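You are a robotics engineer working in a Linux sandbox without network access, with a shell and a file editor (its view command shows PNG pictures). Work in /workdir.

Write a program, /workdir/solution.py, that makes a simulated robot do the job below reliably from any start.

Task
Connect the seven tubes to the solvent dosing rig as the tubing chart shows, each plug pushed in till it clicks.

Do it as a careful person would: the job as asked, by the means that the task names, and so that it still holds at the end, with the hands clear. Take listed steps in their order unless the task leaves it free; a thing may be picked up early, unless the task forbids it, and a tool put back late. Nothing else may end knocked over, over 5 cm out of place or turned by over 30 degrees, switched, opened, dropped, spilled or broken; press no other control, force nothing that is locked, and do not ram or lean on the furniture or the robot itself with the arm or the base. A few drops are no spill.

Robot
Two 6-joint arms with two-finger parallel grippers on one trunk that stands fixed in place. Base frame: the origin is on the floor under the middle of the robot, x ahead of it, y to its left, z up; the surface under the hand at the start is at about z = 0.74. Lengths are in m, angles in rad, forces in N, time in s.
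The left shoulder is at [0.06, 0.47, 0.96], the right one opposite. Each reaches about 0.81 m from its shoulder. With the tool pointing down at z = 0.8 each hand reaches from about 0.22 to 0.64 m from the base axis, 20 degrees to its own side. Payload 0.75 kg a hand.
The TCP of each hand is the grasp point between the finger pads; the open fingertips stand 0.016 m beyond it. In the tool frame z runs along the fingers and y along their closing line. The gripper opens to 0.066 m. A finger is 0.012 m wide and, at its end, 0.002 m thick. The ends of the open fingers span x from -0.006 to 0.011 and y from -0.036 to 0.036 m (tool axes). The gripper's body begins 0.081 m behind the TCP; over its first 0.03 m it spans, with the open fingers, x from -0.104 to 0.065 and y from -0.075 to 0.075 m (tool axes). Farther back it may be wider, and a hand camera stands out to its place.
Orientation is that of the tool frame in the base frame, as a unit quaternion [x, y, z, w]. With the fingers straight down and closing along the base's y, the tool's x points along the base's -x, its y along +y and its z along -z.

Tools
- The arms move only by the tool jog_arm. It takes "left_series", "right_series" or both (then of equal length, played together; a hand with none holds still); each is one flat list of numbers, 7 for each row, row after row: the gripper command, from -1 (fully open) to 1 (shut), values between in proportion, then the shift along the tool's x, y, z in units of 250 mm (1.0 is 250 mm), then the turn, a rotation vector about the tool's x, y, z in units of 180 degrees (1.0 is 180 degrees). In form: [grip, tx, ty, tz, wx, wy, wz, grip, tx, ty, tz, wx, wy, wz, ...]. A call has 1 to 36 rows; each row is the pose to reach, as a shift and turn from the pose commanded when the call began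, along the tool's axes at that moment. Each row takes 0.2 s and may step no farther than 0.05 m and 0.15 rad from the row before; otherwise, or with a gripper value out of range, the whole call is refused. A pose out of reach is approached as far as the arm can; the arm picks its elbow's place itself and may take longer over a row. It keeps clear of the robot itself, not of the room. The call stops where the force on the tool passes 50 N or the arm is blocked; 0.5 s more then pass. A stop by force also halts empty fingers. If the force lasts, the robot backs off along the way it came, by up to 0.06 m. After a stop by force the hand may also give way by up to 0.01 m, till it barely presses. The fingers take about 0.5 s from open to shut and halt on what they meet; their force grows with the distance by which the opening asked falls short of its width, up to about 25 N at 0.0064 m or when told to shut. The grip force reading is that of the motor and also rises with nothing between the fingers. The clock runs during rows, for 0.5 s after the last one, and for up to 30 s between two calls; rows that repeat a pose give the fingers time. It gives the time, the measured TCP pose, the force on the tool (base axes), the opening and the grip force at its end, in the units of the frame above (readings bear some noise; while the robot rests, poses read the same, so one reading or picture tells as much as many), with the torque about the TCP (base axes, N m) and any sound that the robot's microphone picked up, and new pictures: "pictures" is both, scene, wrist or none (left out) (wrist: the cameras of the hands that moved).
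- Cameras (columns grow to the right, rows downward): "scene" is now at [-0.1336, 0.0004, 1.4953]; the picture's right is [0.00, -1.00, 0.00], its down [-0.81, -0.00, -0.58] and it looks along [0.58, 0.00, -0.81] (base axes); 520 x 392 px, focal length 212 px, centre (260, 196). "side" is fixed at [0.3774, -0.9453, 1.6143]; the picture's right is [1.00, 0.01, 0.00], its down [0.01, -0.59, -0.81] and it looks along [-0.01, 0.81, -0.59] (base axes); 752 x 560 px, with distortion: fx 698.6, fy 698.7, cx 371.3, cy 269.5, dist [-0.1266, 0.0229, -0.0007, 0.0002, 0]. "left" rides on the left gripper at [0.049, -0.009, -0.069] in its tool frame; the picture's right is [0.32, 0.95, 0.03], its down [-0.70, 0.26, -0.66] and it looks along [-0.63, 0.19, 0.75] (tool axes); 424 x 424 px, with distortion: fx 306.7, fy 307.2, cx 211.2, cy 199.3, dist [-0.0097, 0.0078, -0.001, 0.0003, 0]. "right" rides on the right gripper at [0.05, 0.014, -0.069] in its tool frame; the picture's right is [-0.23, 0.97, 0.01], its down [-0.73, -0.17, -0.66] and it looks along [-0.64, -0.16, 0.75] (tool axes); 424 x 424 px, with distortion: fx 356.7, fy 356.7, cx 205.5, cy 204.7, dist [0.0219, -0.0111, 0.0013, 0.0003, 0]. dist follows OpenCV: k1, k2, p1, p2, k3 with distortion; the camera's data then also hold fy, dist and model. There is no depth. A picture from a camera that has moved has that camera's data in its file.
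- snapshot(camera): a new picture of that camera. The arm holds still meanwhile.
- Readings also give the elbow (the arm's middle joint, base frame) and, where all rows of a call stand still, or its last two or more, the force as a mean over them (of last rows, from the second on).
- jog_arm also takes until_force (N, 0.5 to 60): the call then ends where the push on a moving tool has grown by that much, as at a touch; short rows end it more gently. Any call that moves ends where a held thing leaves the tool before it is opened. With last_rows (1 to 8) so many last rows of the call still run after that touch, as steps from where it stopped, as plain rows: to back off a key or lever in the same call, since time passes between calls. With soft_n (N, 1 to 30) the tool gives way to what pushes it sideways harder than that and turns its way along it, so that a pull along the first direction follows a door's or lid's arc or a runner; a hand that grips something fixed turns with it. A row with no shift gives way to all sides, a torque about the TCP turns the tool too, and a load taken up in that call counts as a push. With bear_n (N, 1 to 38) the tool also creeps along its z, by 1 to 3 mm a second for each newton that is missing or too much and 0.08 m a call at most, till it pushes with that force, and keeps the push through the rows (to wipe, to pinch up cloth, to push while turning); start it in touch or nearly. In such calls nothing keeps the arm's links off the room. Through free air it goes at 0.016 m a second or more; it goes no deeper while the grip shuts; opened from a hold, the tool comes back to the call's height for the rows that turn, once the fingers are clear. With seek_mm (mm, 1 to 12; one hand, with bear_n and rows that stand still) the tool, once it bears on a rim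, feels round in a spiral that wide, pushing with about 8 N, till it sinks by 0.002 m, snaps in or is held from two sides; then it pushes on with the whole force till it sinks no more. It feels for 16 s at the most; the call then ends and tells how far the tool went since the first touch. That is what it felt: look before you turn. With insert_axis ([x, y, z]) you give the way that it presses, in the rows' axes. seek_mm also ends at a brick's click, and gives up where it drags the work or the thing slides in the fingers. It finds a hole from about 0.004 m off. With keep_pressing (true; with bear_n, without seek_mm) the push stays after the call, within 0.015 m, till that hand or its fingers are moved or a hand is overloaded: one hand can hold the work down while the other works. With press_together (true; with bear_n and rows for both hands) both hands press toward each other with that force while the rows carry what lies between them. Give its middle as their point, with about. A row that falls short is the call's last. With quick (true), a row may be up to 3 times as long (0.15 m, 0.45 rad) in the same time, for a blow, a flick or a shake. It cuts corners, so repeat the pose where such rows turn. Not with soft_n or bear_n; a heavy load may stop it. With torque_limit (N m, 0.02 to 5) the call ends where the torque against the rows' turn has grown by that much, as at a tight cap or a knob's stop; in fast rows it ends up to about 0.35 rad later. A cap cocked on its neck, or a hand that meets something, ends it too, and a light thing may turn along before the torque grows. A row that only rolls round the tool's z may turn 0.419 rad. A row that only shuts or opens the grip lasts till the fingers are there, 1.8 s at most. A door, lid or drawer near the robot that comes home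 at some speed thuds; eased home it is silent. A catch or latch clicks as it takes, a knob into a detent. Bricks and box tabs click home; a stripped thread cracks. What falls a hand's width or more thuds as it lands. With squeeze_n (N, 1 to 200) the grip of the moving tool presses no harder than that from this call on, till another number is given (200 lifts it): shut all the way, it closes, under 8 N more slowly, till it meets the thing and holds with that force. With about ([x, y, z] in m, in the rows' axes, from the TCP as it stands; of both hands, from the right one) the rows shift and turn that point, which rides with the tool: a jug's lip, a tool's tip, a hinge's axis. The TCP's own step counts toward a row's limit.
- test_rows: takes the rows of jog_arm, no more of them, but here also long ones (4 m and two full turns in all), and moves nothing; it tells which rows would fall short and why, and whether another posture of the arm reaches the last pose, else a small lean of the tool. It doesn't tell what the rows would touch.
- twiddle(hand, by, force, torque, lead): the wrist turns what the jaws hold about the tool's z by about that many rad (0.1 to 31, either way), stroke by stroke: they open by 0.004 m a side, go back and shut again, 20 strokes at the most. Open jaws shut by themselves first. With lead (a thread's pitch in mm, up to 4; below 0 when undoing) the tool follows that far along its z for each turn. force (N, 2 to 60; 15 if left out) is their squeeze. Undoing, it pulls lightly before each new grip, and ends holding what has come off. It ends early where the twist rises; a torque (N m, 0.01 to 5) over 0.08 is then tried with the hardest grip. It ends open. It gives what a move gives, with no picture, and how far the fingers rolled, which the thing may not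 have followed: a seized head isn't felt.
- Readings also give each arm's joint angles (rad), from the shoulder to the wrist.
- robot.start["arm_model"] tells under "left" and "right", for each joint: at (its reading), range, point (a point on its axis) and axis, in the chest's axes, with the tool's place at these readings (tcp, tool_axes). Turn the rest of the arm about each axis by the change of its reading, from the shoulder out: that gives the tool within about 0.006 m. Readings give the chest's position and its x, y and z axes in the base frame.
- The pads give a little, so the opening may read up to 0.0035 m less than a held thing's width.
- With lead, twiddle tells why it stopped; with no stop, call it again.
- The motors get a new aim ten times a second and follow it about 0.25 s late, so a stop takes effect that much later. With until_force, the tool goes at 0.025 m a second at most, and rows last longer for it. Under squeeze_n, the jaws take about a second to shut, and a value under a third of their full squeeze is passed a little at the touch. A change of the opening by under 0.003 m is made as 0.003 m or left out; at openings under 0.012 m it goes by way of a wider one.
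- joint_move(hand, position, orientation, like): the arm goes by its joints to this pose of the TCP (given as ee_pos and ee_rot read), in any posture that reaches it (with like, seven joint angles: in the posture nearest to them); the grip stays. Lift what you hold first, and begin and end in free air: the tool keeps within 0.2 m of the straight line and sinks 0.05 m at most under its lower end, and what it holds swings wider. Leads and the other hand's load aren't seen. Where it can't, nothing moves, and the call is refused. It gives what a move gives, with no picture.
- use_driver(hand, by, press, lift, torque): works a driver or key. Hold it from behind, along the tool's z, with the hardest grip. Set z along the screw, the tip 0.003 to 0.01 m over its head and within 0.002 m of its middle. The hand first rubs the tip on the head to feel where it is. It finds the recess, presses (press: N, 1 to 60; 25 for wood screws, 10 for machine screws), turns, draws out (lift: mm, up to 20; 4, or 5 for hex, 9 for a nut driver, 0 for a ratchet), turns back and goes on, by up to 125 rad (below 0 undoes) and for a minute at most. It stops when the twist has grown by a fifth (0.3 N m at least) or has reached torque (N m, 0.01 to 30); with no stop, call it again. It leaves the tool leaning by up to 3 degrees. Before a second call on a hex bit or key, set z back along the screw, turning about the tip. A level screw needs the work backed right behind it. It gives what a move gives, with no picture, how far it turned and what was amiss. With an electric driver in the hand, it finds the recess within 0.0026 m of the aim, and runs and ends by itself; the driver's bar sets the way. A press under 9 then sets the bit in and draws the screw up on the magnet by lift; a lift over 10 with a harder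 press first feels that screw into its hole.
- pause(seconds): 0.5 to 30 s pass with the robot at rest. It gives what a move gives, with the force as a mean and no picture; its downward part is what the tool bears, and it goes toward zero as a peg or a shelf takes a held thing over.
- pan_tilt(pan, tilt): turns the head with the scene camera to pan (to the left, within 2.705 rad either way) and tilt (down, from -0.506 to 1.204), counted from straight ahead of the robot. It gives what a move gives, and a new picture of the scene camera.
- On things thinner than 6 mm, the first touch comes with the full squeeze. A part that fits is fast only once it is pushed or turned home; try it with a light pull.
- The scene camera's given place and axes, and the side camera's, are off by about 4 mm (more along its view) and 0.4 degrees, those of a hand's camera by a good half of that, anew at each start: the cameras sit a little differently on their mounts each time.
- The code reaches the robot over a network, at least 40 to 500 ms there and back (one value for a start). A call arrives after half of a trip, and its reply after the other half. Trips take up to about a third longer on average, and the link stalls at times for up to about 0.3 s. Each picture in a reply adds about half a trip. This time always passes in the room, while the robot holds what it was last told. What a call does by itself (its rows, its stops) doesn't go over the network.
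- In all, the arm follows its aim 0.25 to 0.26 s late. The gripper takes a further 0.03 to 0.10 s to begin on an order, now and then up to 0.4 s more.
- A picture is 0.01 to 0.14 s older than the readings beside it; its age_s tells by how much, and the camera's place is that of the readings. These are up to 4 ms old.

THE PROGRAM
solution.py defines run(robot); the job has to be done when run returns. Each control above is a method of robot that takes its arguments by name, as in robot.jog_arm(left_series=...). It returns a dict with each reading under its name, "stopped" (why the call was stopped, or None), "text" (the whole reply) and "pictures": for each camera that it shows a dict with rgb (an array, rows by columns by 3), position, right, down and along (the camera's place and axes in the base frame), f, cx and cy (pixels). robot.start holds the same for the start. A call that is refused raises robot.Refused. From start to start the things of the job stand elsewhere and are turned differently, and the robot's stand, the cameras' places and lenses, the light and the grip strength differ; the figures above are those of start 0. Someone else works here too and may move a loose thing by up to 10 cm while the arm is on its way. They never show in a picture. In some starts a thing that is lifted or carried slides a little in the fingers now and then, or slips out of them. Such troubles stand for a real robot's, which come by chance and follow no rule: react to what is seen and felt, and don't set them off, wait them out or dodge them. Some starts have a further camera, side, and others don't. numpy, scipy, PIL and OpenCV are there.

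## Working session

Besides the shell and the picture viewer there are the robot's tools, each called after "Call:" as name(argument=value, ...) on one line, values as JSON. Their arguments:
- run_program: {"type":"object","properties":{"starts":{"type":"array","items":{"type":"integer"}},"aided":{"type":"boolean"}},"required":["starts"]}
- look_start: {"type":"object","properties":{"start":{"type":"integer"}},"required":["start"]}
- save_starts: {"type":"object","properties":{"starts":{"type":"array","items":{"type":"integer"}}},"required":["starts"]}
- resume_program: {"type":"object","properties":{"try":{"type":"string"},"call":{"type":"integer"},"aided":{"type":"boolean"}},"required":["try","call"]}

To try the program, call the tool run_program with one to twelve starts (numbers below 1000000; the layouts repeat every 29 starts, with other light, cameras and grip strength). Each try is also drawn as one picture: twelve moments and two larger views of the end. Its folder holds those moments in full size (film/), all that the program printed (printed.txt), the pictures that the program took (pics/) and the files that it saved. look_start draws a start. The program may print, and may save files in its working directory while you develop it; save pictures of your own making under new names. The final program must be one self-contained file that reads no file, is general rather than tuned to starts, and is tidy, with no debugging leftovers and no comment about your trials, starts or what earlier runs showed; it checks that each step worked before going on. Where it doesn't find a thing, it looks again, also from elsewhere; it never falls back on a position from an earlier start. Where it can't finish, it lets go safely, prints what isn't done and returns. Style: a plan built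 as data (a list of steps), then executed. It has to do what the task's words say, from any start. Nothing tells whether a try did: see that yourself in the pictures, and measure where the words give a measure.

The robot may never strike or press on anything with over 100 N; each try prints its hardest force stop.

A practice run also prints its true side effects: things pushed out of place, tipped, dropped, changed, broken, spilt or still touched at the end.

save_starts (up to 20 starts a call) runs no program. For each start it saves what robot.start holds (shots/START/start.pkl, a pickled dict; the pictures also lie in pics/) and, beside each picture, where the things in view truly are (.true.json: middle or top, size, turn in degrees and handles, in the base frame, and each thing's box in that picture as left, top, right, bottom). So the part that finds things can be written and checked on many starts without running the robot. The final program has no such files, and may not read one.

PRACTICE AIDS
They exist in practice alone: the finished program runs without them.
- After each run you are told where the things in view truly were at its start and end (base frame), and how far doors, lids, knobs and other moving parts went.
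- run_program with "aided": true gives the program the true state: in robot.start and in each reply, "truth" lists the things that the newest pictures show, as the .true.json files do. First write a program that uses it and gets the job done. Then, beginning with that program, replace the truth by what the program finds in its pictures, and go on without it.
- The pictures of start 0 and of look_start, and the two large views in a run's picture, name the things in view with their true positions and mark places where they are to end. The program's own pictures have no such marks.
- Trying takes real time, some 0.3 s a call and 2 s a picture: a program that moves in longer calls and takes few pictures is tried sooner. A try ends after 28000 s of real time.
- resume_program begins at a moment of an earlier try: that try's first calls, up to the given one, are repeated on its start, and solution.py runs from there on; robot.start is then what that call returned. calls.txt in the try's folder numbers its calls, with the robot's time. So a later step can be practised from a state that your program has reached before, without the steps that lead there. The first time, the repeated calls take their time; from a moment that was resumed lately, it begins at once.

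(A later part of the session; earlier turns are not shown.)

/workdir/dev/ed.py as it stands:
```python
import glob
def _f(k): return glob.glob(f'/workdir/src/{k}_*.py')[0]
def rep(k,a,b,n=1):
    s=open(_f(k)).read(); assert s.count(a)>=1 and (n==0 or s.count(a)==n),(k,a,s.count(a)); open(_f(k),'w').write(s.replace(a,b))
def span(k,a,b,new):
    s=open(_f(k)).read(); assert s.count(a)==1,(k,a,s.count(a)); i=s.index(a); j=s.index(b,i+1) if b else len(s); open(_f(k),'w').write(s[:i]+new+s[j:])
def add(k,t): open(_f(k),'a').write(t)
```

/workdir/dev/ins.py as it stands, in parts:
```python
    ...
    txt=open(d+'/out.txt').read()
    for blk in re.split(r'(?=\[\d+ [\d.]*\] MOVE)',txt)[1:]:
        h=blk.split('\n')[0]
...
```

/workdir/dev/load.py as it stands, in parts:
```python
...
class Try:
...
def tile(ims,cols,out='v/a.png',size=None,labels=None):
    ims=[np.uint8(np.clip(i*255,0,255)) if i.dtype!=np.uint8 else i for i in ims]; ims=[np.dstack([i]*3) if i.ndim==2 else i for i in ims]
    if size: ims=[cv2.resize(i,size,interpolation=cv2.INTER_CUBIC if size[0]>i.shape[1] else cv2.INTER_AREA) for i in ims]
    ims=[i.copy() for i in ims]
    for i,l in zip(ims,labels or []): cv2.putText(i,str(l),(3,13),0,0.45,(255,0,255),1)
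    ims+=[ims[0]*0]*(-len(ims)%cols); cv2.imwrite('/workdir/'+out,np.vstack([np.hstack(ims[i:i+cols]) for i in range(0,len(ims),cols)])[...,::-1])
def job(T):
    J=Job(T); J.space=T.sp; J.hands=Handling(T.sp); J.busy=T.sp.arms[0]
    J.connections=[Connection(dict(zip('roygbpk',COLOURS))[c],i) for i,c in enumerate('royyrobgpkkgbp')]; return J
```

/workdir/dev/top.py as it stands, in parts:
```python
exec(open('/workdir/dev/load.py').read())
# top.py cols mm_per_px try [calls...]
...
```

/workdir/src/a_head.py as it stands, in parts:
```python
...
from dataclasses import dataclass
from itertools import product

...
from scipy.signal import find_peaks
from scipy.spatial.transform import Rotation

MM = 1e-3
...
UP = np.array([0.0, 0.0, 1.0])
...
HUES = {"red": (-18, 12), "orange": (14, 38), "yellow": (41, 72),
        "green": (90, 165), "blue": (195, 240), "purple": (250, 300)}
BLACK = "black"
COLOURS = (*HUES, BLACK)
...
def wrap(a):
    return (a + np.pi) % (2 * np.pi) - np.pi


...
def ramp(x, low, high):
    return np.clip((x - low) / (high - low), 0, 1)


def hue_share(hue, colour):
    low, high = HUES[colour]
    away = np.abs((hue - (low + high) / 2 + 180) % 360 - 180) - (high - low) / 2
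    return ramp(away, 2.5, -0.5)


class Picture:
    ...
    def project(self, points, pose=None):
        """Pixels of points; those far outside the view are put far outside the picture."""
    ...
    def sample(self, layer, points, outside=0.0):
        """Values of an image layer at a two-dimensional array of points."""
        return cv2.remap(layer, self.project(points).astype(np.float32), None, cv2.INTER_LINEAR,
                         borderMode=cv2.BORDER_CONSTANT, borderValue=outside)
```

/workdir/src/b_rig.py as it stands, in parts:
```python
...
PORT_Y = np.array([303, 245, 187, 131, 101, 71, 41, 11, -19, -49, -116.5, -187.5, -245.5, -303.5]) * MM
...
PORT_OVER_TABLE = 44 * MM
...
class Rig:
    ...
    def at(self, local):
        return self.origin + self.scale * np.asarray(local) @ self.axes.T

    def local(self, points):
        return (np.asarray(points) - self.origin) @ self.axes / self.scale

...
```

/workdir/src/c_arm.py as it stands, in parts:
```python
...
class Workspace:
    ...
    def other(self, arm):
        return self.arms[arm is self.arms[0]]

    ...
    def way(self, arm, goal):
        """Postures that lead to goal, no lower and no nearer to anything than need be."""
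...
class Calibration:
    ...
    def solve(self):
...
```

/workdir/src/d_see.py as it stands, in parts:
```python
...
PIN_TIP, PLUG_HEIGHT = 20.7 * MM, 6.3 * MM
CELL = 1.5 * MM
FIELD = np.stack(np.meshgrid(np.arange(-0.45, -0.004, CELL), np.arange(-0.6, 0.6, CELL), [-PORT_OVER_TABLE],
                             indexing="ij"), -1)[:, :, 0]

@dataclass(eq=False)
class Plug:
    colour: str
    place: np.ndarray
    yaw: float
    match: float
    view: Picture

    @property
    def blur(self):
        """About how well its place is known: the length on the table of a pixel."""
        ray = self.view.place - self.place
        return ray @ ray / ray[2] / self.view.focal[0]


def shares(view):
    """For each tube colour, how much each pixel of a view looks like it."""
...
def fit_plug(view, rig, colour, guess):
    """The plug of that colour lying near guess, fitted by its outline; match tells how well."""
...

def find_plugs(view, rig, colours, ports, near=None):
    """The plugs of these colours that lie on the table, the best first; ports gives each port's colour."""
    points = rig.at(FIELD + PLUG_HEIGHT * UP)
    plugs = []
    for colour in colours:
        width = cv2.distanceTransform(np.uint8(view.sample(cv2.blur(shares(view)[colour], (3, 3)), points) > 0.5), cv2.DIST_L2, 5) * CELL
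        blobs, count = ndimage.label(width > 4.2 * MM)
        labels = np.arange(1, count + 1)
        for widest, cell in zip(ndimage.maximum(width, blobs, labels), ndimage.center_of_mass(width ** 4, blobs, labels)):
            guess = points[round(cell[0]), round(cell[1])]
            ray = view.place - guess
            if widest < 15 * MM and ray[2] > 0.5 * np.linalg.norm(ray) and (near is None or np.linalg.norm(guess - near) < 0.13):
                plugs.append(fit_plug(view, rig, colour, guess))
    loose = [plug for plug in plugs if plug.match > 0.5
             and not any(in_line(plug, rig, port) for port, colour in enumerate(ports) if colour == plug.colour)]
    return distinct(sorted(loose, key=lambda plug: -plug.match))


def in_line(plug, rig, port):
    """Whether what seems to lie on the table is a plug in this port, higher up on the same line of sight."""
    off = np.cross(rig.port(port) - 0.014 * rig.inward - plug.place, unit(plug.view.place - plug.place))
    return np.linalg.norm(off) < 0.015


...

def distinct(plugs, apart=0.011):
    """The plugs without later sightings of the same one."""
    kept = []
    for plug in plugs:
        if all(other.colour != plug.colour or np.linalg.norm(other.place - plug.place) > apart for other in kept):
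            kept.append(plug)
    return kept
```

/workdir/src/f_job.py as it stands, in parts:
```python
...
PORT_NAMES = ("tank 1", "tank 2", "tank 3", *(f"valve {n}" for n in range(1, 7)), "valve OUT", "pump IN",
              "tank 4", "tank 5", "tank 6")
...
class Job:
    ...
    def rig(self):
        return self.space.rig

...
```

```bash
cd /workdir; cp -r src src_v1; cat > src/d_tubes.py.tmp <<'E'
E
rm src/d_tubes.py.tmp; mv src/f_job.py src/g_job.py; mv src/e_hand.py src/f_hand.py
cat > src/e_tubes.py <<'E'


# ---------------------------------------------------------------------- tubes
# Places on the table are complex numbers here, x + iy in the rig's axes, and a
# tube is a line of such nodes from the middle of one plug to that of the other.

NODES, TUBE_LENGTH = 16, 0.45
MAP = np.add.outer(np.arange(-0.36, 0.03, 2 * MM), 1j * np.arange(-0.6, 0.62, 2 * MM))
SEATS = -0.012 + 1j * PORT_Y
BENDING, PLUG_DRAG = 0.5, 3.0


def flat(rig, place):
    x, y, _ = rig.local(place)
    return complex(x, y)


def raised(rig, spots, height):
    """Points in the base frame at a height over places on the table."""
    return rig.at(np.stack([np.real(spots), np.imag(spots), np.full(np.shape(spots), height - PORT_OVER_TABLE)], -1))


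def spaced(line, count):
    along = np.r_[0, np.cumsum(np.abs(np.diff(line)))]
    return np.interp(np.linspace(0, along[-1], count), along, line)


class TableMap:
    """The table from above, pieced together from views: how much each place shows each colour."""

    def __init__(self, rig, views):
        self.rig, self.views = rig, views
        points = raised(rig, MAP, 3 * MM)
        self.source = np.argmax([view.sample(np.float32(~view.fingers), points) / np.linalg.norm(points - view.place, axis=-1)
                                 for view in views], axis=0)

        def pieced(layers):
            return np.choose(self.source, [view.sample(layer, points) for view, layer in zip(views, layers)])

        light = np.percentile(pieced([view.grey for view in views])[:, abs(MAP[0].imag) < 0.3], 70, axis=1)
        rise = (np.roll(light, -2) - np.roll(light, 2)) * (light > 0.6 * np.median(light))
        self.edge = MAP[np.argmax(rise[2:50]) + 2, 0].real
        self.layers = {colour: pieced([shares(view)[colour] for view in views]) for colour in COLOURS}
        self.layers[BLACK] *= MAP.real > self.edge + 4 * MM

    @staticmethod
    def cell(spot):
        return np.abs(MAP - spot).argmin()

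    def seeming(self, port):
        """Where on the map a plug in this port shows."""
        eye, seat = self.views[self.source.flat[self.cell(SEATS[port] - 0.04)]].place, raised(self.rig, SEATS[port], PORT_OVER_TABLE)
        return flat(self.rig, eye + (seat - eye) * (self.rig.table - eye[2]) / (seat[2] - eye[2]))

    def ways_from(self, colour, cell):
        """Cost of the best way along that colour from a cell to all others, and each one's forerunner."""
        toll = (1 + 10 * (1 - self.layers[colour]) - 5 * np.max([v for c, v in self.layers.items() if c != colour], axis=0)
                * (1 - self.layers[colour])).ravel()
        index = np.arange(MAP.size).reshape(MAP.shape)
        pairs = [(index[1:], index[:-1]), (index[:, 1:], index[:, :-1]), (index[1:, 1:], index[:-1, :-1]), (index[1:, :-1], index[:-1, 1:])]
        a, b = (np.concatenate([part.ravel() for part in side]) for side in zip(*pairs))
        graph = csr_matrix(((toll[a] + toll[b]) / 2 * np.abs(MAP.flat[a] - MAP.flat[b]), (a, b)), shape=(MAP.size,) * 2)
        return dijkstra(graph, directed=False, indices=cell, return_predecessors=True)

    def far_end(self, colour, spot):
        """The farthest place to which that colour can be followed from spot."""
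        on = self.layers[colour] > 0.4
        strands = ndimage.label(cv2.dilate(np.uint8(on), np.ones((15, 15))))[0]
        on &= (strands == strands.flat[self.cell(spot)]) & (MAP.real < 0)
        return MAP.flat[np.argmax(self.ways_from(colour, self.cell(spot))[0] * on.ravel())] if on.any() else spot

    def follow(self, colour, start, end):
        """The tube's line between two places."""
        before = self.ways_from(colour, self.cell(end))[1]
        cells = [self.cell(start)]
        while before[cells[-1]] >= 0:
            cells.append(before[cells[-1]])
        return spaced(np.r_[start, ndimage.gaussian_filter1d(MAP.flat[cells], 2, mode="nearest")[3:-3], end], NODES)


def drawn(lines, nodes, goals, turns, seated=(), release=True):
    """Where tubes come to lie when a node of each is carried to a goal and turned on the way.

    Each tube is a springy rod with dry friction on the table; its seated end nodes stay put.
    """
    count = len(lines)
    rows, steps = np.arange(count), np.diff(lines)
    lengths, angles = np.abs(steps), np.unwrap(np.angle(steps))
    grip = np.zeros((count, NODES))
    grip[rows, nodes] = 1
    seat = np.isin(np.arange(NODES), seated) * 1.0
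    drag = np.r_[PLUG_DRAG, np.ones(NODES - 2), PLUG_DRAG]
    bend = np.diff(np.eye(NODES - 1), axis=0)
    bend = BENDING * bend.T @ bend
    first, first_angles, slid = lines, angles, np.full(lines.shape, 0.01)
    for share, held in [(i / 8, 1) for i in range(1, 9)] + [(1, 0)] * release:
        fixed = 1e5 * (held * grip + seat)
        clamped = 1e-3 * (fixed[:, 1:] + fixed[:, :-1])
        aim = first + share * grip * (goals - first[rows, nodes])[:, None]
        aim_angles = first_angles + share * (grip[:, 1:] + grip[:, :-1]) * turns[:, None]
        last = lines
        for _ in range(3):
            levers = np.concatenate([np.broadcast_to([1, 1j], (count, NODES, 2)),
                                     np.tri(NODES, NODES - 1, -1) * (1j * lengths * np.exp(1j * angles))[:, None]], axis=2)
            friction = drag / np.maximum(slid, 2 * MM)
            across = levers.conj().transpose(0, 2, 1)
            slope = (across @ (friction * (lines - last) + fixed * (lines - aim))[..., None]).real
            curve = (across * (friction + fixed)[:, None] @ levers).real
            slope[:, 2:, 0] += (angles - REST * first_angles) @ bend + clamped * (angles - aim_angles)
            curve[:, 2:, 2:] += bend + clamped[:, None] * np.eye(NODES - 1)
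            change = -np.linalg.solve(curve, slope)[..., 0]
            change /= np.maximum(1, np.abs(change[:, 2:]).max(1, keepdims=True) / 0.4)
            angles = angles + change[:, 2:]
            lines = np.cumsum(np.c_[lines[:, 0] + change[:, 0] + 1j * change[:, 1], lengths * np.exp(1j * angles)], axis=1)
            slid = np.abs(lines - last)
    return lines
E
python3 - <<'E'
exec(open('dev/ed.py').read())
rep('a',"from scipy.spatial","from scipy.sparse import csr_matrix\nfrom scipy.sparse.csgraph import dijkstra\nfrom scipy.spatial")
E
cat > /tmp/tr.py <<'E'
exec(open('/workdir/dev/load.py').read())
import re
from multiprocessing import Pool
PC=[dict(zip('roygbpk',COLOURS))[c] for c in 'royyrobgpkkgbp']
def line(T,i,colour,seated):
    v=T.view(i); M=TableMap(T.rig,[v]); ports=[p for p in range(14) if PC[p]==colour]
    P=sorted(find_plugs(v,T.rig,[colour],PC)[:sum(p not in seated for p in ports)],key=lambda p:-flat(T.rig,p.place).imag)
    if len(P)<sum(p not in seated for p in ports): return None
    ends=[M.seeming(p) if p in seated else flat(T.rig,P.pop(0).place) for p in ports]
    l=M.follow(colour,*ends); w=np.clip(1-np.arange(NODES)/4.5,0,1)
    if ports[0] in seated: l=l+w*(SEATS[ports[0]]-l[0])
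    if ports[1] in seated: l=l+w[::-1]*(SEATS[ports[1]]-l[-1])
    return l,M.edge
def one(s):
    T=Try(f'011_start{s}'); seated=set(); out=[]
    blks=re.split(r'(?=\[\d+ [\d.]*\] MOVE)','\n'.join(T.out))[1:]
    for b,nb in zip(blks,blks[1:]):
        if 'SETBACK' in b: break
        m=re.match(r'\[(\d+).*MOVE (\w+) (\w+) tube to (\w+ \w+)',b); i=int(m[1]); j=int(nb[1:].split()[0]); port=PORT_NAMES.index(m[4])
        if m[2]!='insert': continue
        a=line(T,i,m[3],seated); was=[k for k,p in enumerate(p for p in range(14) if PC[p]==m[3]) if p in seated]; seated.add(port); c=line(T,j,m[3],seated)
        if a and c: out.append((s,i,m[3],port,int(PC.index(m[3])!=port),was,a[0],c[0],a[1]))
    return out
D=sum(Pool(8).map(one,(0,2,4,6,15,23,26,27)),[]); pickle.dump(D,open('/tmp/rod.pkl','wb'))
print(len(D),[(d[0],round(d[-1],3)) for d in D]); print(np.round([[np.abs(np.diff(d[k])).sum() for d in D] for k in (6,7)],2))
E
nproc; time python3 /tmp/tr.py
```

```text
2
53 [(0, np.float64(-0.334)), (0, np.float64(-0.332)), (0, np.float64(-0.332)), (0, np.float64(-0.304)), (0, np.float64(-0.332)), (0, np.float64(-0.332)), (2, np.float64(-0.298)), (2, np.float64(-0.298)), (2, np.float64(-0.298)), (2, np.float64(-0.298)), (2, np.float64(-0.298)), (2, np.float64(-0.298)), (2, np.float64(-0.298)), (2, np.float64(-0.298)), (4, np.float64(-0.318)), (4, np.float64(-0.316)), (4, np.float64(-0.316)), (4, np.float64(-0.316)), (4, np.float64(-0.316)), (4, np.float64(-0.318)), (4, np.float64(-0.316)), (4, np.float64(-0.316)), (4, np.float64(-0.316)), (4, np.float64(-0.316)), (6, np.float64(-0.32)), (6, np.float64(-0.32)), (15, np.float64(-0.298)), (15, np.float64(-0.298)), (15, np.float64(-0.3)), (15, np.float64(-0.298)), (15, np.float64(-0.3)), (15, np.float64(-0.3)), (15, np.float64(-0.3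)), (15, np.float64(-0.3)), (15, np.float64(-0.3)), (23, np.float64(-0.304)), (23, np.float64(-0.304)), (23, np.float64(-0.302)), (23, np.float64(-0.306)), (23, np.float64(-0.306)), (23, np.float64(-0.302)), (23, np.float64(-0.304)), (23, np.float64(-0.304)), (23, np.float64(-0.302)), (26, np.float64(-0.308)), (26, np.float64(-0.308)), (26, np.float64(-0.308)), (26, np.float64(-0.308)), (26, np.float64(-0.308)), (26, np.float64(-0.308)), (26, np.float64(-0.308)), (26, np.float64(-0.308)), (26, np.float64(-0.308))]
[[0.45 0.44 0.44 0.43 0.45 0.44 0.44 0.44 0.43 0.44 0.45 0.44 0.44 0.43 0.46 0.45 0.46 0.45 0.46 0.46 0.37 0.47 0.46 0.45 0.47 0.45 0.46 0.44 0.44 0.44 0.32 0.44 0.44 0.43 0.33 0.44 0.44 0.44 0.45
  0.45 0.44 0.45 0.3  0.43 0.45 0.4  0.45 0.45 0.45 0.45 0.45 0.44 0.45]
 [0.44 0.45 0.43 0.23 0.44 0.44 0.43 0.43 0.43 0.26 0.38 0.43 0.43 0.23 0.45 0.09 0.45 0.45 0.46 0.37 0.22 0.3  0.45 0.45 0.45 0.1  0.44 0.31 0.24 0.32 0.43 0.38 0.3  0.41 0.39 0.43 0.44 0.44 0.44
  0.44 0.44 0.3  0.39 0.09 0.4  0.22 0.45 0.44 0.45 0.44 0.44 0.31 0.44]]
real	0m33.237s
user	1m3.061s
sys	0m2.256s
```

```bash
cd /workdir; python3 - <<'E'
exec(open('dev/ed.py').read())
span('e',"        rise = (np.roll","\n    @staticmethod",'''        rise = np.log((light[4:54] + 0.02) / (light[:50] + 0.02))
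        self.edge = MAP[max(find_peaks(rise, height=0.13)[0], default=0) + 2, 0].real
        self.layers = {colour: ramp(pieced([shares(view)[colour] for view in views]), 0.05, 0.4) for colour in COLOURS}
        self.layers[BLACK] *= MAP.real > self.edge + 4 * MM
''')
span('e',"        toll = (1","        index =",'''        hidden = np.max([layer for other, layer in self.layers.items() if other != colour], axis=0)
        toll = (1 + (25 - 17 * hidden) * (1 - self.layers[colour]) ** 2).ravel()
''')
E
sed -i 's/^print(len(D).*/print(len(D),sorted({(d[0],float(round(d[-1],3))) for d in D})); print([(d[0],d[1],d[2],k,float(round(np.abs(np.diff(d[k])).sum(),2))) for d in D for k in (6,7) if abs(np.abs(np.diff(d[k])).sum()-0.445)>0.03])/; s/Pool(8)/Pool(2)/' /tmp/tr.py; python3 /tmp/tr.py
cat > /tmp/m.py <<'E'
exec(open('/workdir/dev/load.py').read())
RGB=dict(red=(1,0,0),orange=(1,.5,0),yellow=(1,1,0),green=(0,1,0),blue=(0,.4,1),purple=(.7,0,1),black=(1,1,1))
ims=[]
for s,i in ((0,23),(2,39),(4,213),(15,226),(23,31),(26,240),(6,216),(27,87)):
    T=Try(f'011_start{s}'); M=TableMap(T.rig,[T.view(i)])
    ims.append(sum(l[...,None]*RGB[c] for c,l in M.layers.items())[::-1,::-1])
tile(ims,2)
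E
python3 /tmp/m.py
```

```text
53 [(0, -0.334), (0, -0.304), (2, -0.298), (4, -0.318), (4, -0.316), (6, -0.322), (6, -0.32), (15, -0.3), (23, -0.306), (23, -0.304), (23, -0.302), (26, -0.31), (26, -0.308)]
[(0, 127, 'green', 7, 0.33), (2, 110, 'black', 7, 0.4), (2, 164, 'green', 7, 0.23), (4, 50, 'yellow', 7, 0.09), (4, 141, 'green', 7, 0.35), (15, 81, 'purple', 7, 0.35), (15, 99, 'green', 7, 0.31), (15, 124, 'red', 7, 0.41), (15, 144, 'red', 6, 0.41), (15, 179, 'blue', 7, 0.3), (15, 247, 'orange', 7, 0.41), (15, 264, 'blue', 6, 0.32), (15, 264, 'blue', 7, 0.39), (23, 159, 'purple', 7, 0.33), (23, 178, 'purple', 6, 0.33), (23, 178, 'purple', 7, 0.41), (23, 207, 'yellow', 7, 0.09), (26, 65, 'green', 7, 0.35)]
```

View /workdir/v/a.png

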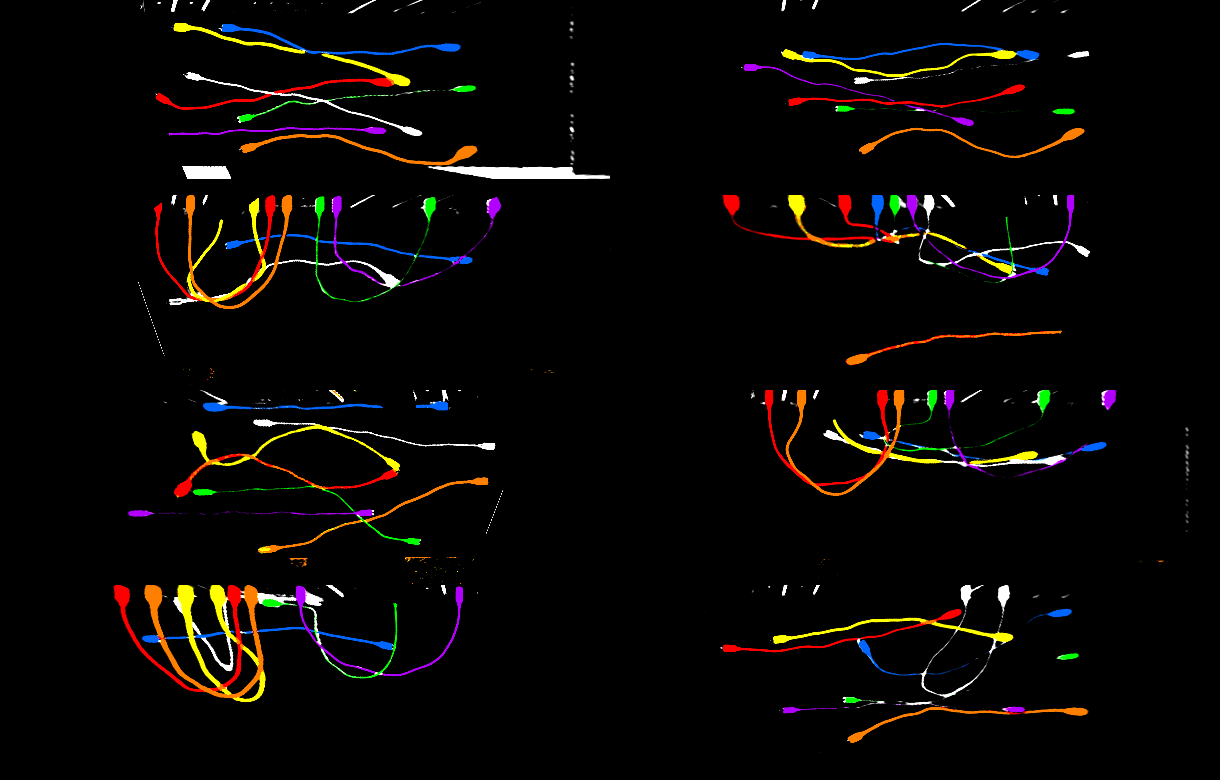

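```bash
cd /workdir; python3 - <<'E'
exec(open('dev/ed.py').read())
rep('e','''class TableMap:''','''def strands(view):
    """For each tube colour, how surely each pixel of a view shows a line of it, however thin."""
    ground = cv2.blur(cv2.morphologyEx(cv2.blur(view.rgb, (3, 3)), cv2.MORPH_CLOSE, np.ones((31, 31))), (9, 9))
    shade = view.rgb / (ground + 1e-3)
    ink, tint = 1 - shade.min(-1), np.ptp(shade, axis=-1)
    hue = cv2.cvtColor(shade, cv2.COLOR_RGB2HSV)[..., 0]
    core = ramp(ink / (cv2.dilate(ink, np.ones((5, 5))) + 1e-3), 0.45, 0.7)
    layers = {colour: core * hue_share(hue, colour) * ramp(tint, 0.03, 0.06) * ramp(tint - 0.15 * ink, 0, 0.02) for colour in HUES}
    ridge = cv2.morphologyEx(ink, cv2.MORPH_TOPHAT, np.ones((9, 9)))
    layers[BLACK] = core * np.maximum(ramp(ridge, 0.14, 0.24), shares(view)[BLACK]) * ramp(tint - 0.15 * ink, 0.02, 0)
    return {colour: np.float32(layer * ~view.fingers) for colour, layer in layers.items()}


class TableMap:''')
span('e',"        light = np.perc","\n    @staticmethod",'''        light = np.log(pieced([view.grey for view in views])[:54, abs(MAP[0].imag) < 0.35] + 0.02)
        self.edge = MAP[max(find_peaks(np.median(light[4:] - light[:-4], axis=1), height=0.08)[0], default=0) + 2, 0].real
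        lines = [strands(view) for view in views]
        self.layers = {colour: pieced([layers[colour] for layers in lines]) * (MAP.real > self.edge + 2 * MM) for colour in COLOURS}
''')
rep('e','''        strands = ndimage.label(cv2.dilate(np.uint8(on), np.ones((15, 15))))[0]
        on &= (strands == strands.flat[self.cell(spot)]) & (MAP.real < 0)''','''        pieces = ndimage.label(cv2.dilate(np.uint8(on), np.ones((15, 15))))[0]
        on &= (pieces == pieces.flat[self.cell(spot)]) & (MAP.real < 0)''')
E
python3 /tmp/tr.py; python3 /tmp/m.py
```

```text
53 [(0, -0.334), (0, -0.332), (0, -0.304), (2, -0.298), (4, -0.318), (4, -0.316), (6, -0.32), (15, -0.3), (15, -0.298), (23, -0.306), (23, -0.304), (23, -0.302), (26, -0.31), (26, -0.308)]
[(2, 110, 'black', 7, 0.39), (4, 50, 'yellow', 7, 0.07), (6, 61, 'yellow', 7, 0.08), (15, 124, 'red', 7, 0.41), (15, 144, 'red', 6, 0.41), (15, 179, 'blue', 7, 0.3), (15, 247, 'orange', 7, 0.41), (15, 264, 'blue', 6, 0.33), (15, 264, 'blue', 7, 0.4), (23, 178, 'purple', 7, 0.41), (23, 207, 'yellow', 7, 0.1)]
```

View /workdir/v/a.png

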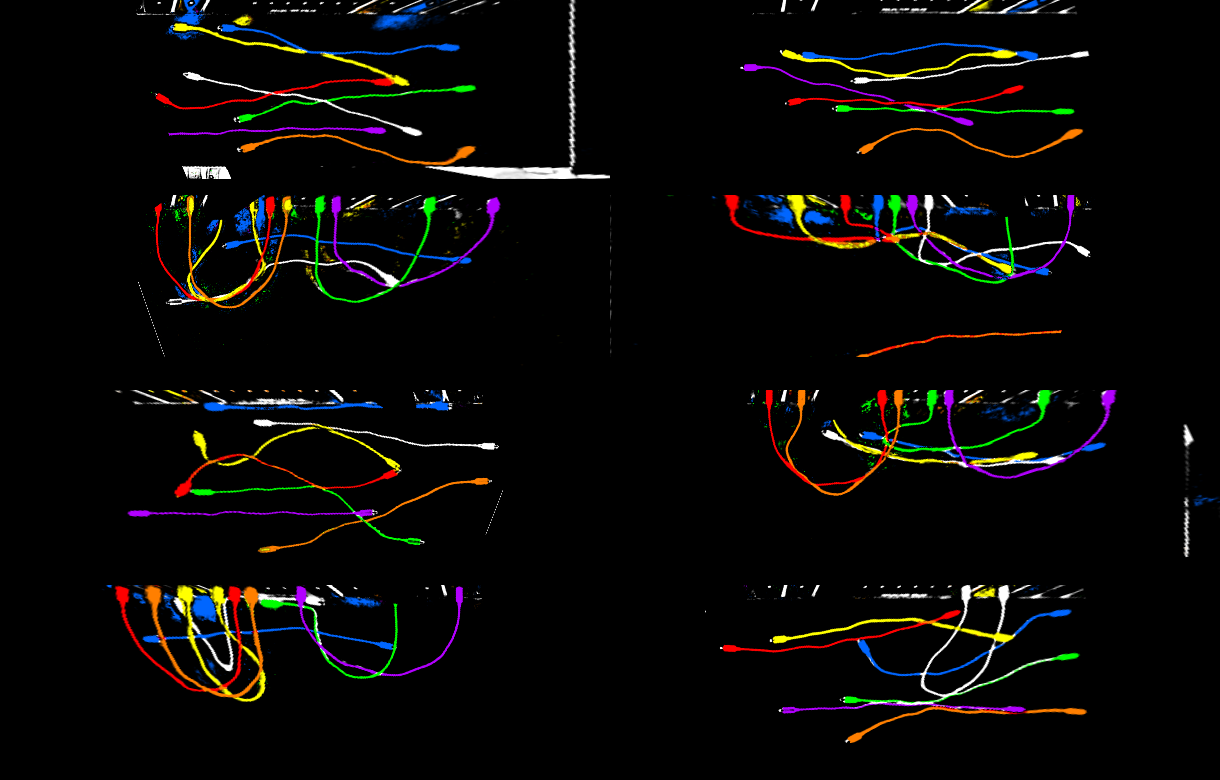

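```bash
cd /workdir; python3 - <<'E'
exec(open('dev/ed.py').read())
span('e',"    ground = cv2.blur(cv2.morph","    ink, tint",'''    cast = cv2.medianBlur(np.uint8(255 * view.rgb), 41).astype(np.float32) + 1
    ground = cv2.blur(cv2.morphologyEx(cv2.blur(view.grey, (3, 3)), cv2.MORPH_CLOSE, np.ones((31, 31))), (9, 9))
    shade = view.rgb / (cast * ((ground + 1e-3) / cast.mean(-1))[..., None])
''')
rep('e',"0.45, 0.7)\n","0.45, 0.7) * ramp(ink, 0.08, 0.16)\n")
rep('e',"np.median(light[4:] - light[:-4], axis=1), height=0.08","np.percentile(light[4:] - light[:-4], 60, axis=1), height=0.1")
rep('e',"pieced([view.grey for view in views])","pieced([cv2.medianBlur(view.value, 5) for view in views])")
E
cat > /tmp/fit.py <<'E'
exec(open('/workdir/dev/load.py').read())
D=[d for d in pickle.load(open('/tmp/rod.pkl','rb')) if all(abs(np.abs(np.diff(d[k])).sum()-0.445)<0.03 for k in (6,7))]
def pred(d):
    s,i,c,port,end,was,a,b,_=d; n=end*(NODES-1); out=np.angle(a[n]-a[abs(n-1)])
    return drawn(a[None],np.array([n]),SEATS[[port]],np.array([-out]),[w*(NODES-1) for w in was],release=False)[0]
for REST,BENDING,PLUG_DRAG in product((0,0.5,1),(0.1,0.3,1,3),(2,5)):
    E=[np.abs(pred(d)-d[7]) for d in D]
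    f=np.array([e[(1-d[4])*15] for e,d in zip(E,D) if not d[5]]); l=np.array([e.max() for e,d in zip(E,D) if d[5]])
    print(REST,BENDING,PLUG_DRAG,'free',np.round(np.percentile(f,(50,90,100))*1e3),'loop',np.round(np.percentile(l,(50,90,100))*1e3))
print(len(f),len(l))
E
python3 /tmp/fit.py
```

```text
0 0.1 2 free [ 21.  56. 101.] loop [38. 55. 65.]
0 0.1 5 free [ 23.  60. 103.] loop [38. 55. 65.]
0 0.3 2 free [18. 47. 86.] loop [23. 38. 41.]
0 0.3 5 free [20. 55. 97.] loop [23. 38. 41.]
0 1 2 free [ 22.  32. 176.] loop [23. 39. 53.]
0 1 5 free [13. 31. 68.] loop [23. 39. 53.]
0 3 2 free [ 27.  50. 161.] loop [25. 40. 60.]
0 3 5 free [ 19.  41. 157.] loop [25. 40. 60.]
0.5 0.1 2 free [ 21.  56. 102.] loop [37. 55. 67.]
0.5 0.1 5 free [ 23.  60. 104.] loop [37. 55. 67.]
0.5 0.3 2 free [18. 49. 90.] loop [27. 38. 40.]
0.5 0.3 5 free [20. 55. 99.] loop [27. 38. 40.]
0.5 1 2 free [ 17.  28. 115.] loop [21. 39. 46.]
0.5 1 5 free [12. 33. 79.] loop [21. 39. 46.]
0.5 3 2 free [ 23.  46. 188.] loop [23. 40. 52.]
0.5 3 5 free [ 14.  37. 194.] loop [23. 40. 52.]
1 0.1 2 free [ 22.  56. 104.] loop [38. 55. 69.]
1 0.1 5 free [ 24.  61. 105.] loop [38. 55. 69.]
1 0.3 2 free [19. 50. 95.] loop [27. 40. 50.]
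1 0.3 5 free [ 20.  55. 101.] loop [27. 40. 50.]
1 1 2 free [14. 24. 65.] loop [20. 39. 40.]
1 1 5 free [15. 28. 89.] loop [20. 39. 40.]
1 3 2 free [ 16.  41. 203.] loop [22. 40. 46.]
1 3 5 free [ 12.  32. 200.] loop [22. 40. 46.]
25 18
```

```bash
cd /workdir; mv src/g_job.py src/h_job.py; python3 - <<'E'
exec(open('dev/ed.py').read())
rep('e',"BENDING, PLUG_DRAG = 0.5, 3.0","BENDING, PLUG_DRAG = 0.8, 4.0")
rep('e',"(angles - REST * first_angles) @ bend","angles @ bend")
rep('e',"NODES, TUBE_LENGTH = 16, 0.45\n","NODES, TUBE_LENGTH = 16, 0.445\nENDS = (0, NODES - 1)\n")
rep('e','''def flat(rig''','''@dataclass(eq=False)
class Tube:
    """A tube as last seen.  Its ports and its loose plugs are keyed by end node; node 0 has the left port."""
    colour: str
    line: np.ndarray
    ports: dict
    plugs: dict
    seated: list

    @property
    def loose(self):
        return [end for end in ENDS if end not in self.seated]


def flat(rig''')
rep('e','''def strands(view):''','''def length(line):
    return np.abs(np.diff(line)).sum(-1)


def distance_to(line, spots):
    return np.abs(np.subtract.outer(spots, spaced(line, 80))).min(-1)


def loop_between(ports):
    """About how a tube hangs between its two ports."""
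    left, right = SEATS[list(ports.values())]
    t, arm = np.linspace(0, 1, 40), np.arange(0.05, 0.4, 5 * MM)[:, None]
    bulge = 0.6j * max(0.0, 0.22 - abs(left - right))
    loops = left + (right - left) * t * t * (3 - 2 * t) + 3 * t * (1 - t) * (bulge * (1 - 2 * t) - arm)
    return spaced(loops[np.abs(length(loops) - TUBE_LENGTH).argmin()], NODES)


def bearings(lines, seated):
    """The direction of each line at its nodes, counted so that a finished loop runs from -pi to 0."""
    angles = np.unwrap(np.angle(np.gradient(lines, axis=-1)))
    excess = (angles - np.linspace(-np.pi, 0, NODES))[..., seated or slice(None)].mean(-1, keepdims=True)
    return angles - excess + wrap(excess)


def strands(view):''')
rep('e','''

def drawn(''','''
    def tube(self, colour, port_colours, seated_ports):
        """The tube of that colour with the plugs seen at its loose ends, or None."""
        ports = dict(zip(ENDS, (port for port, other in enumerate(port_colours) if other == colour)))
        seated = [end for end in ENDS if ports[end] in seated_ports]
        known = [(self.seeming(ports[end]), None) for end in seated]
        found = [plug for view in self.views if len(seated) < 2 for plug in find_plugs(view, self.rig, colour, ports.values())]
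        found = distinct(sorted(found, key=lambda plug: 100 * plug.blur - plug.match))
        found = [(flat(self.rig, plug.place), plug) for plug in found if flat(self.rig, plug.place).real > self.edge][:3]
        choices = [(*known, *more) for more in combinations(found, 2 - len(known))]
        lines = [self.follow(colour, a[0], b[0]) for a, b in choices]
        if not any(self.likeness(colour, line) > 0.7 for line in lines) and len(seated) < 2:
            first = (known + found or [(self.far_end(colour, self.anywhere(colour)), None)])[0]
            choices.append((first, (self.far_end(colour, first[0]), None)))
            lines.append(self.follow(colour, first[0], choices[-1][1][0]))
        line = max(lines, key=lambda line: self.likeness(colour, line))
        if seated == [ENDS[1]] or (not seated and line[0].imag < line[-1].imag):
            line = line[::-1]
        for end in seated:
            line = line + (SEATS[ports[end]] - line[end]) * ramp(abs(np.arange(NODES) - end), 4.5, 0)
        if len(seated) == 2 and length(line) < 0.6 * TUBE_LENGTH:
            line = loop_between(ports)
        plugs = {end: plug for end in ENDS for spot, plug in found[::-1] if end not in seated and abs(spot - line[end]) < 0.025}
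        return Tube(colour, line, ports, plugs, seated) if length(line) > 0.08 else None

    def anywhere(self, colour):
        return MAP.flat[cv2.blur(self.layers[colour] * (MAP.real < 0), (9, 9)).argmax()]

    def likeness(self, colour, line):
        """How much a line looks like the whole tube of that colour: 1 at best."""
        cells = [self.cell(spot) for spot in spaced(line, 50)]
        shown = cv2.dilate(self.layers[colour], np.ones((5, 5))).flat[cells].mean()
        return shown - abs(length(line) / TUBE_LENGTH - 1)


def drawn(''')
rep('e','''        return np.abs(MAP - spot).argmin()''','''        return np.abs(MAP[:, 0].real - spot.real).argmin() * MAP.shape[1] + np.abs(MAP[0].imag - spot.imag).argmin()''')
span('d','def find_plugs','def in_line','''def find_plugs(view, rig, colour, ports, near=None):
    """The plugs of a colour that lie on the table, the best first; any in the given ports are left out."""
    points = rig.at(FIELD + PLUG_HEIGHT * UP)
    shown = view.sample(cv2.blur(shares(view)[colour], (3, 3)), points) > 0.5
    width = cv2.distanceTransform(np.uint8(shown), cv2.DIST_L2, 5) * CELL
    blobs, count = ndimage.label(width > 4.2 * MM)
    labels = np.arange(1, count + 1)
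    plugs = []
    for widest, cell in zip(ndimage.maximum(width, blobs, labels), ndimage.center_of_mass(width ** 4, blobs, labels)):
        guess = points[round(cell[0]), round(cell[1])]
        ray = view.place - guess
        if widest < 15 * MM and ray[2] > 0.5 * np.linalg.norm(ray) and (near is None or np.linalg.norm(guess - near) < 0.04):
            plugs.append(fit_plug(view, rig, colour, guess))
    loose = [plug for plug in plugs if plug.match > 0.5 and not any(in_line(plug, rig, port) for port in ports)]
    return distinct(sorted(loose, key=lambda plug: -plug.match))


''')
rep('d',"np.arange(-0.45, -0.004, CELL), np.arange(-0.6, 0.6, CELL)","np.arange(-0.36, -0.001, CELL), np.arange(-0.6, 0.62, CELL)")
rep('d',"apart=0.011","apart=0.016")
rep('a',"from itertools import product","from functools import cache\nfrom itertools import combinations, product")
E
cat > /tmp/c.py <<'E'
exec(open('/workdir/dev/load.py').read())
import re
ims=[];L=[]
for s,c in ((0,271),(2,446),(23,261),(26,347),(26,378),(27,337)):
    T=Try(f'011_start{s}'); l=[l for l in T.out if l.startswith(f'[{c-1} ') and 'MOVE' in l][0]; col=l.split()[4]; x,y=map(float,re.findall(r'\[([-\d. ]+)\] -?\d+$',l)[0].split())
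    v=T.view(c); g=raised(T.rig,complex(x,y)*1e-3,PLUG_HEIGHT); p=fit_plug(v,T.rig,col,g); print(s,col,round(p.match,2),np.round((p.place-g)*1e3),[k for k in range(14) if in_line(p,T.rig,k)])
    im=v.raw.copy(); cv2.circle(im,tuple(int(a) for a in v.project(g)),25,(255,0,255),1); ims.append(im);L.append(s)
tile(ims,3,size=(330,330),labels=L)
E
python3 /tmp/c.py
```

```text
0 blue 0.45 [-2.  4.  0.] []
2 yellow 0.6 [-2. -0.  0.] []
23 black 0.33 [ 0. -1.  0.] []
26 blue 0.33 [0. 5. 0.] []
26 black 0.5 [-6.  3.  0.] []
27 orange 0.07 [1. 1. 0.] []
```

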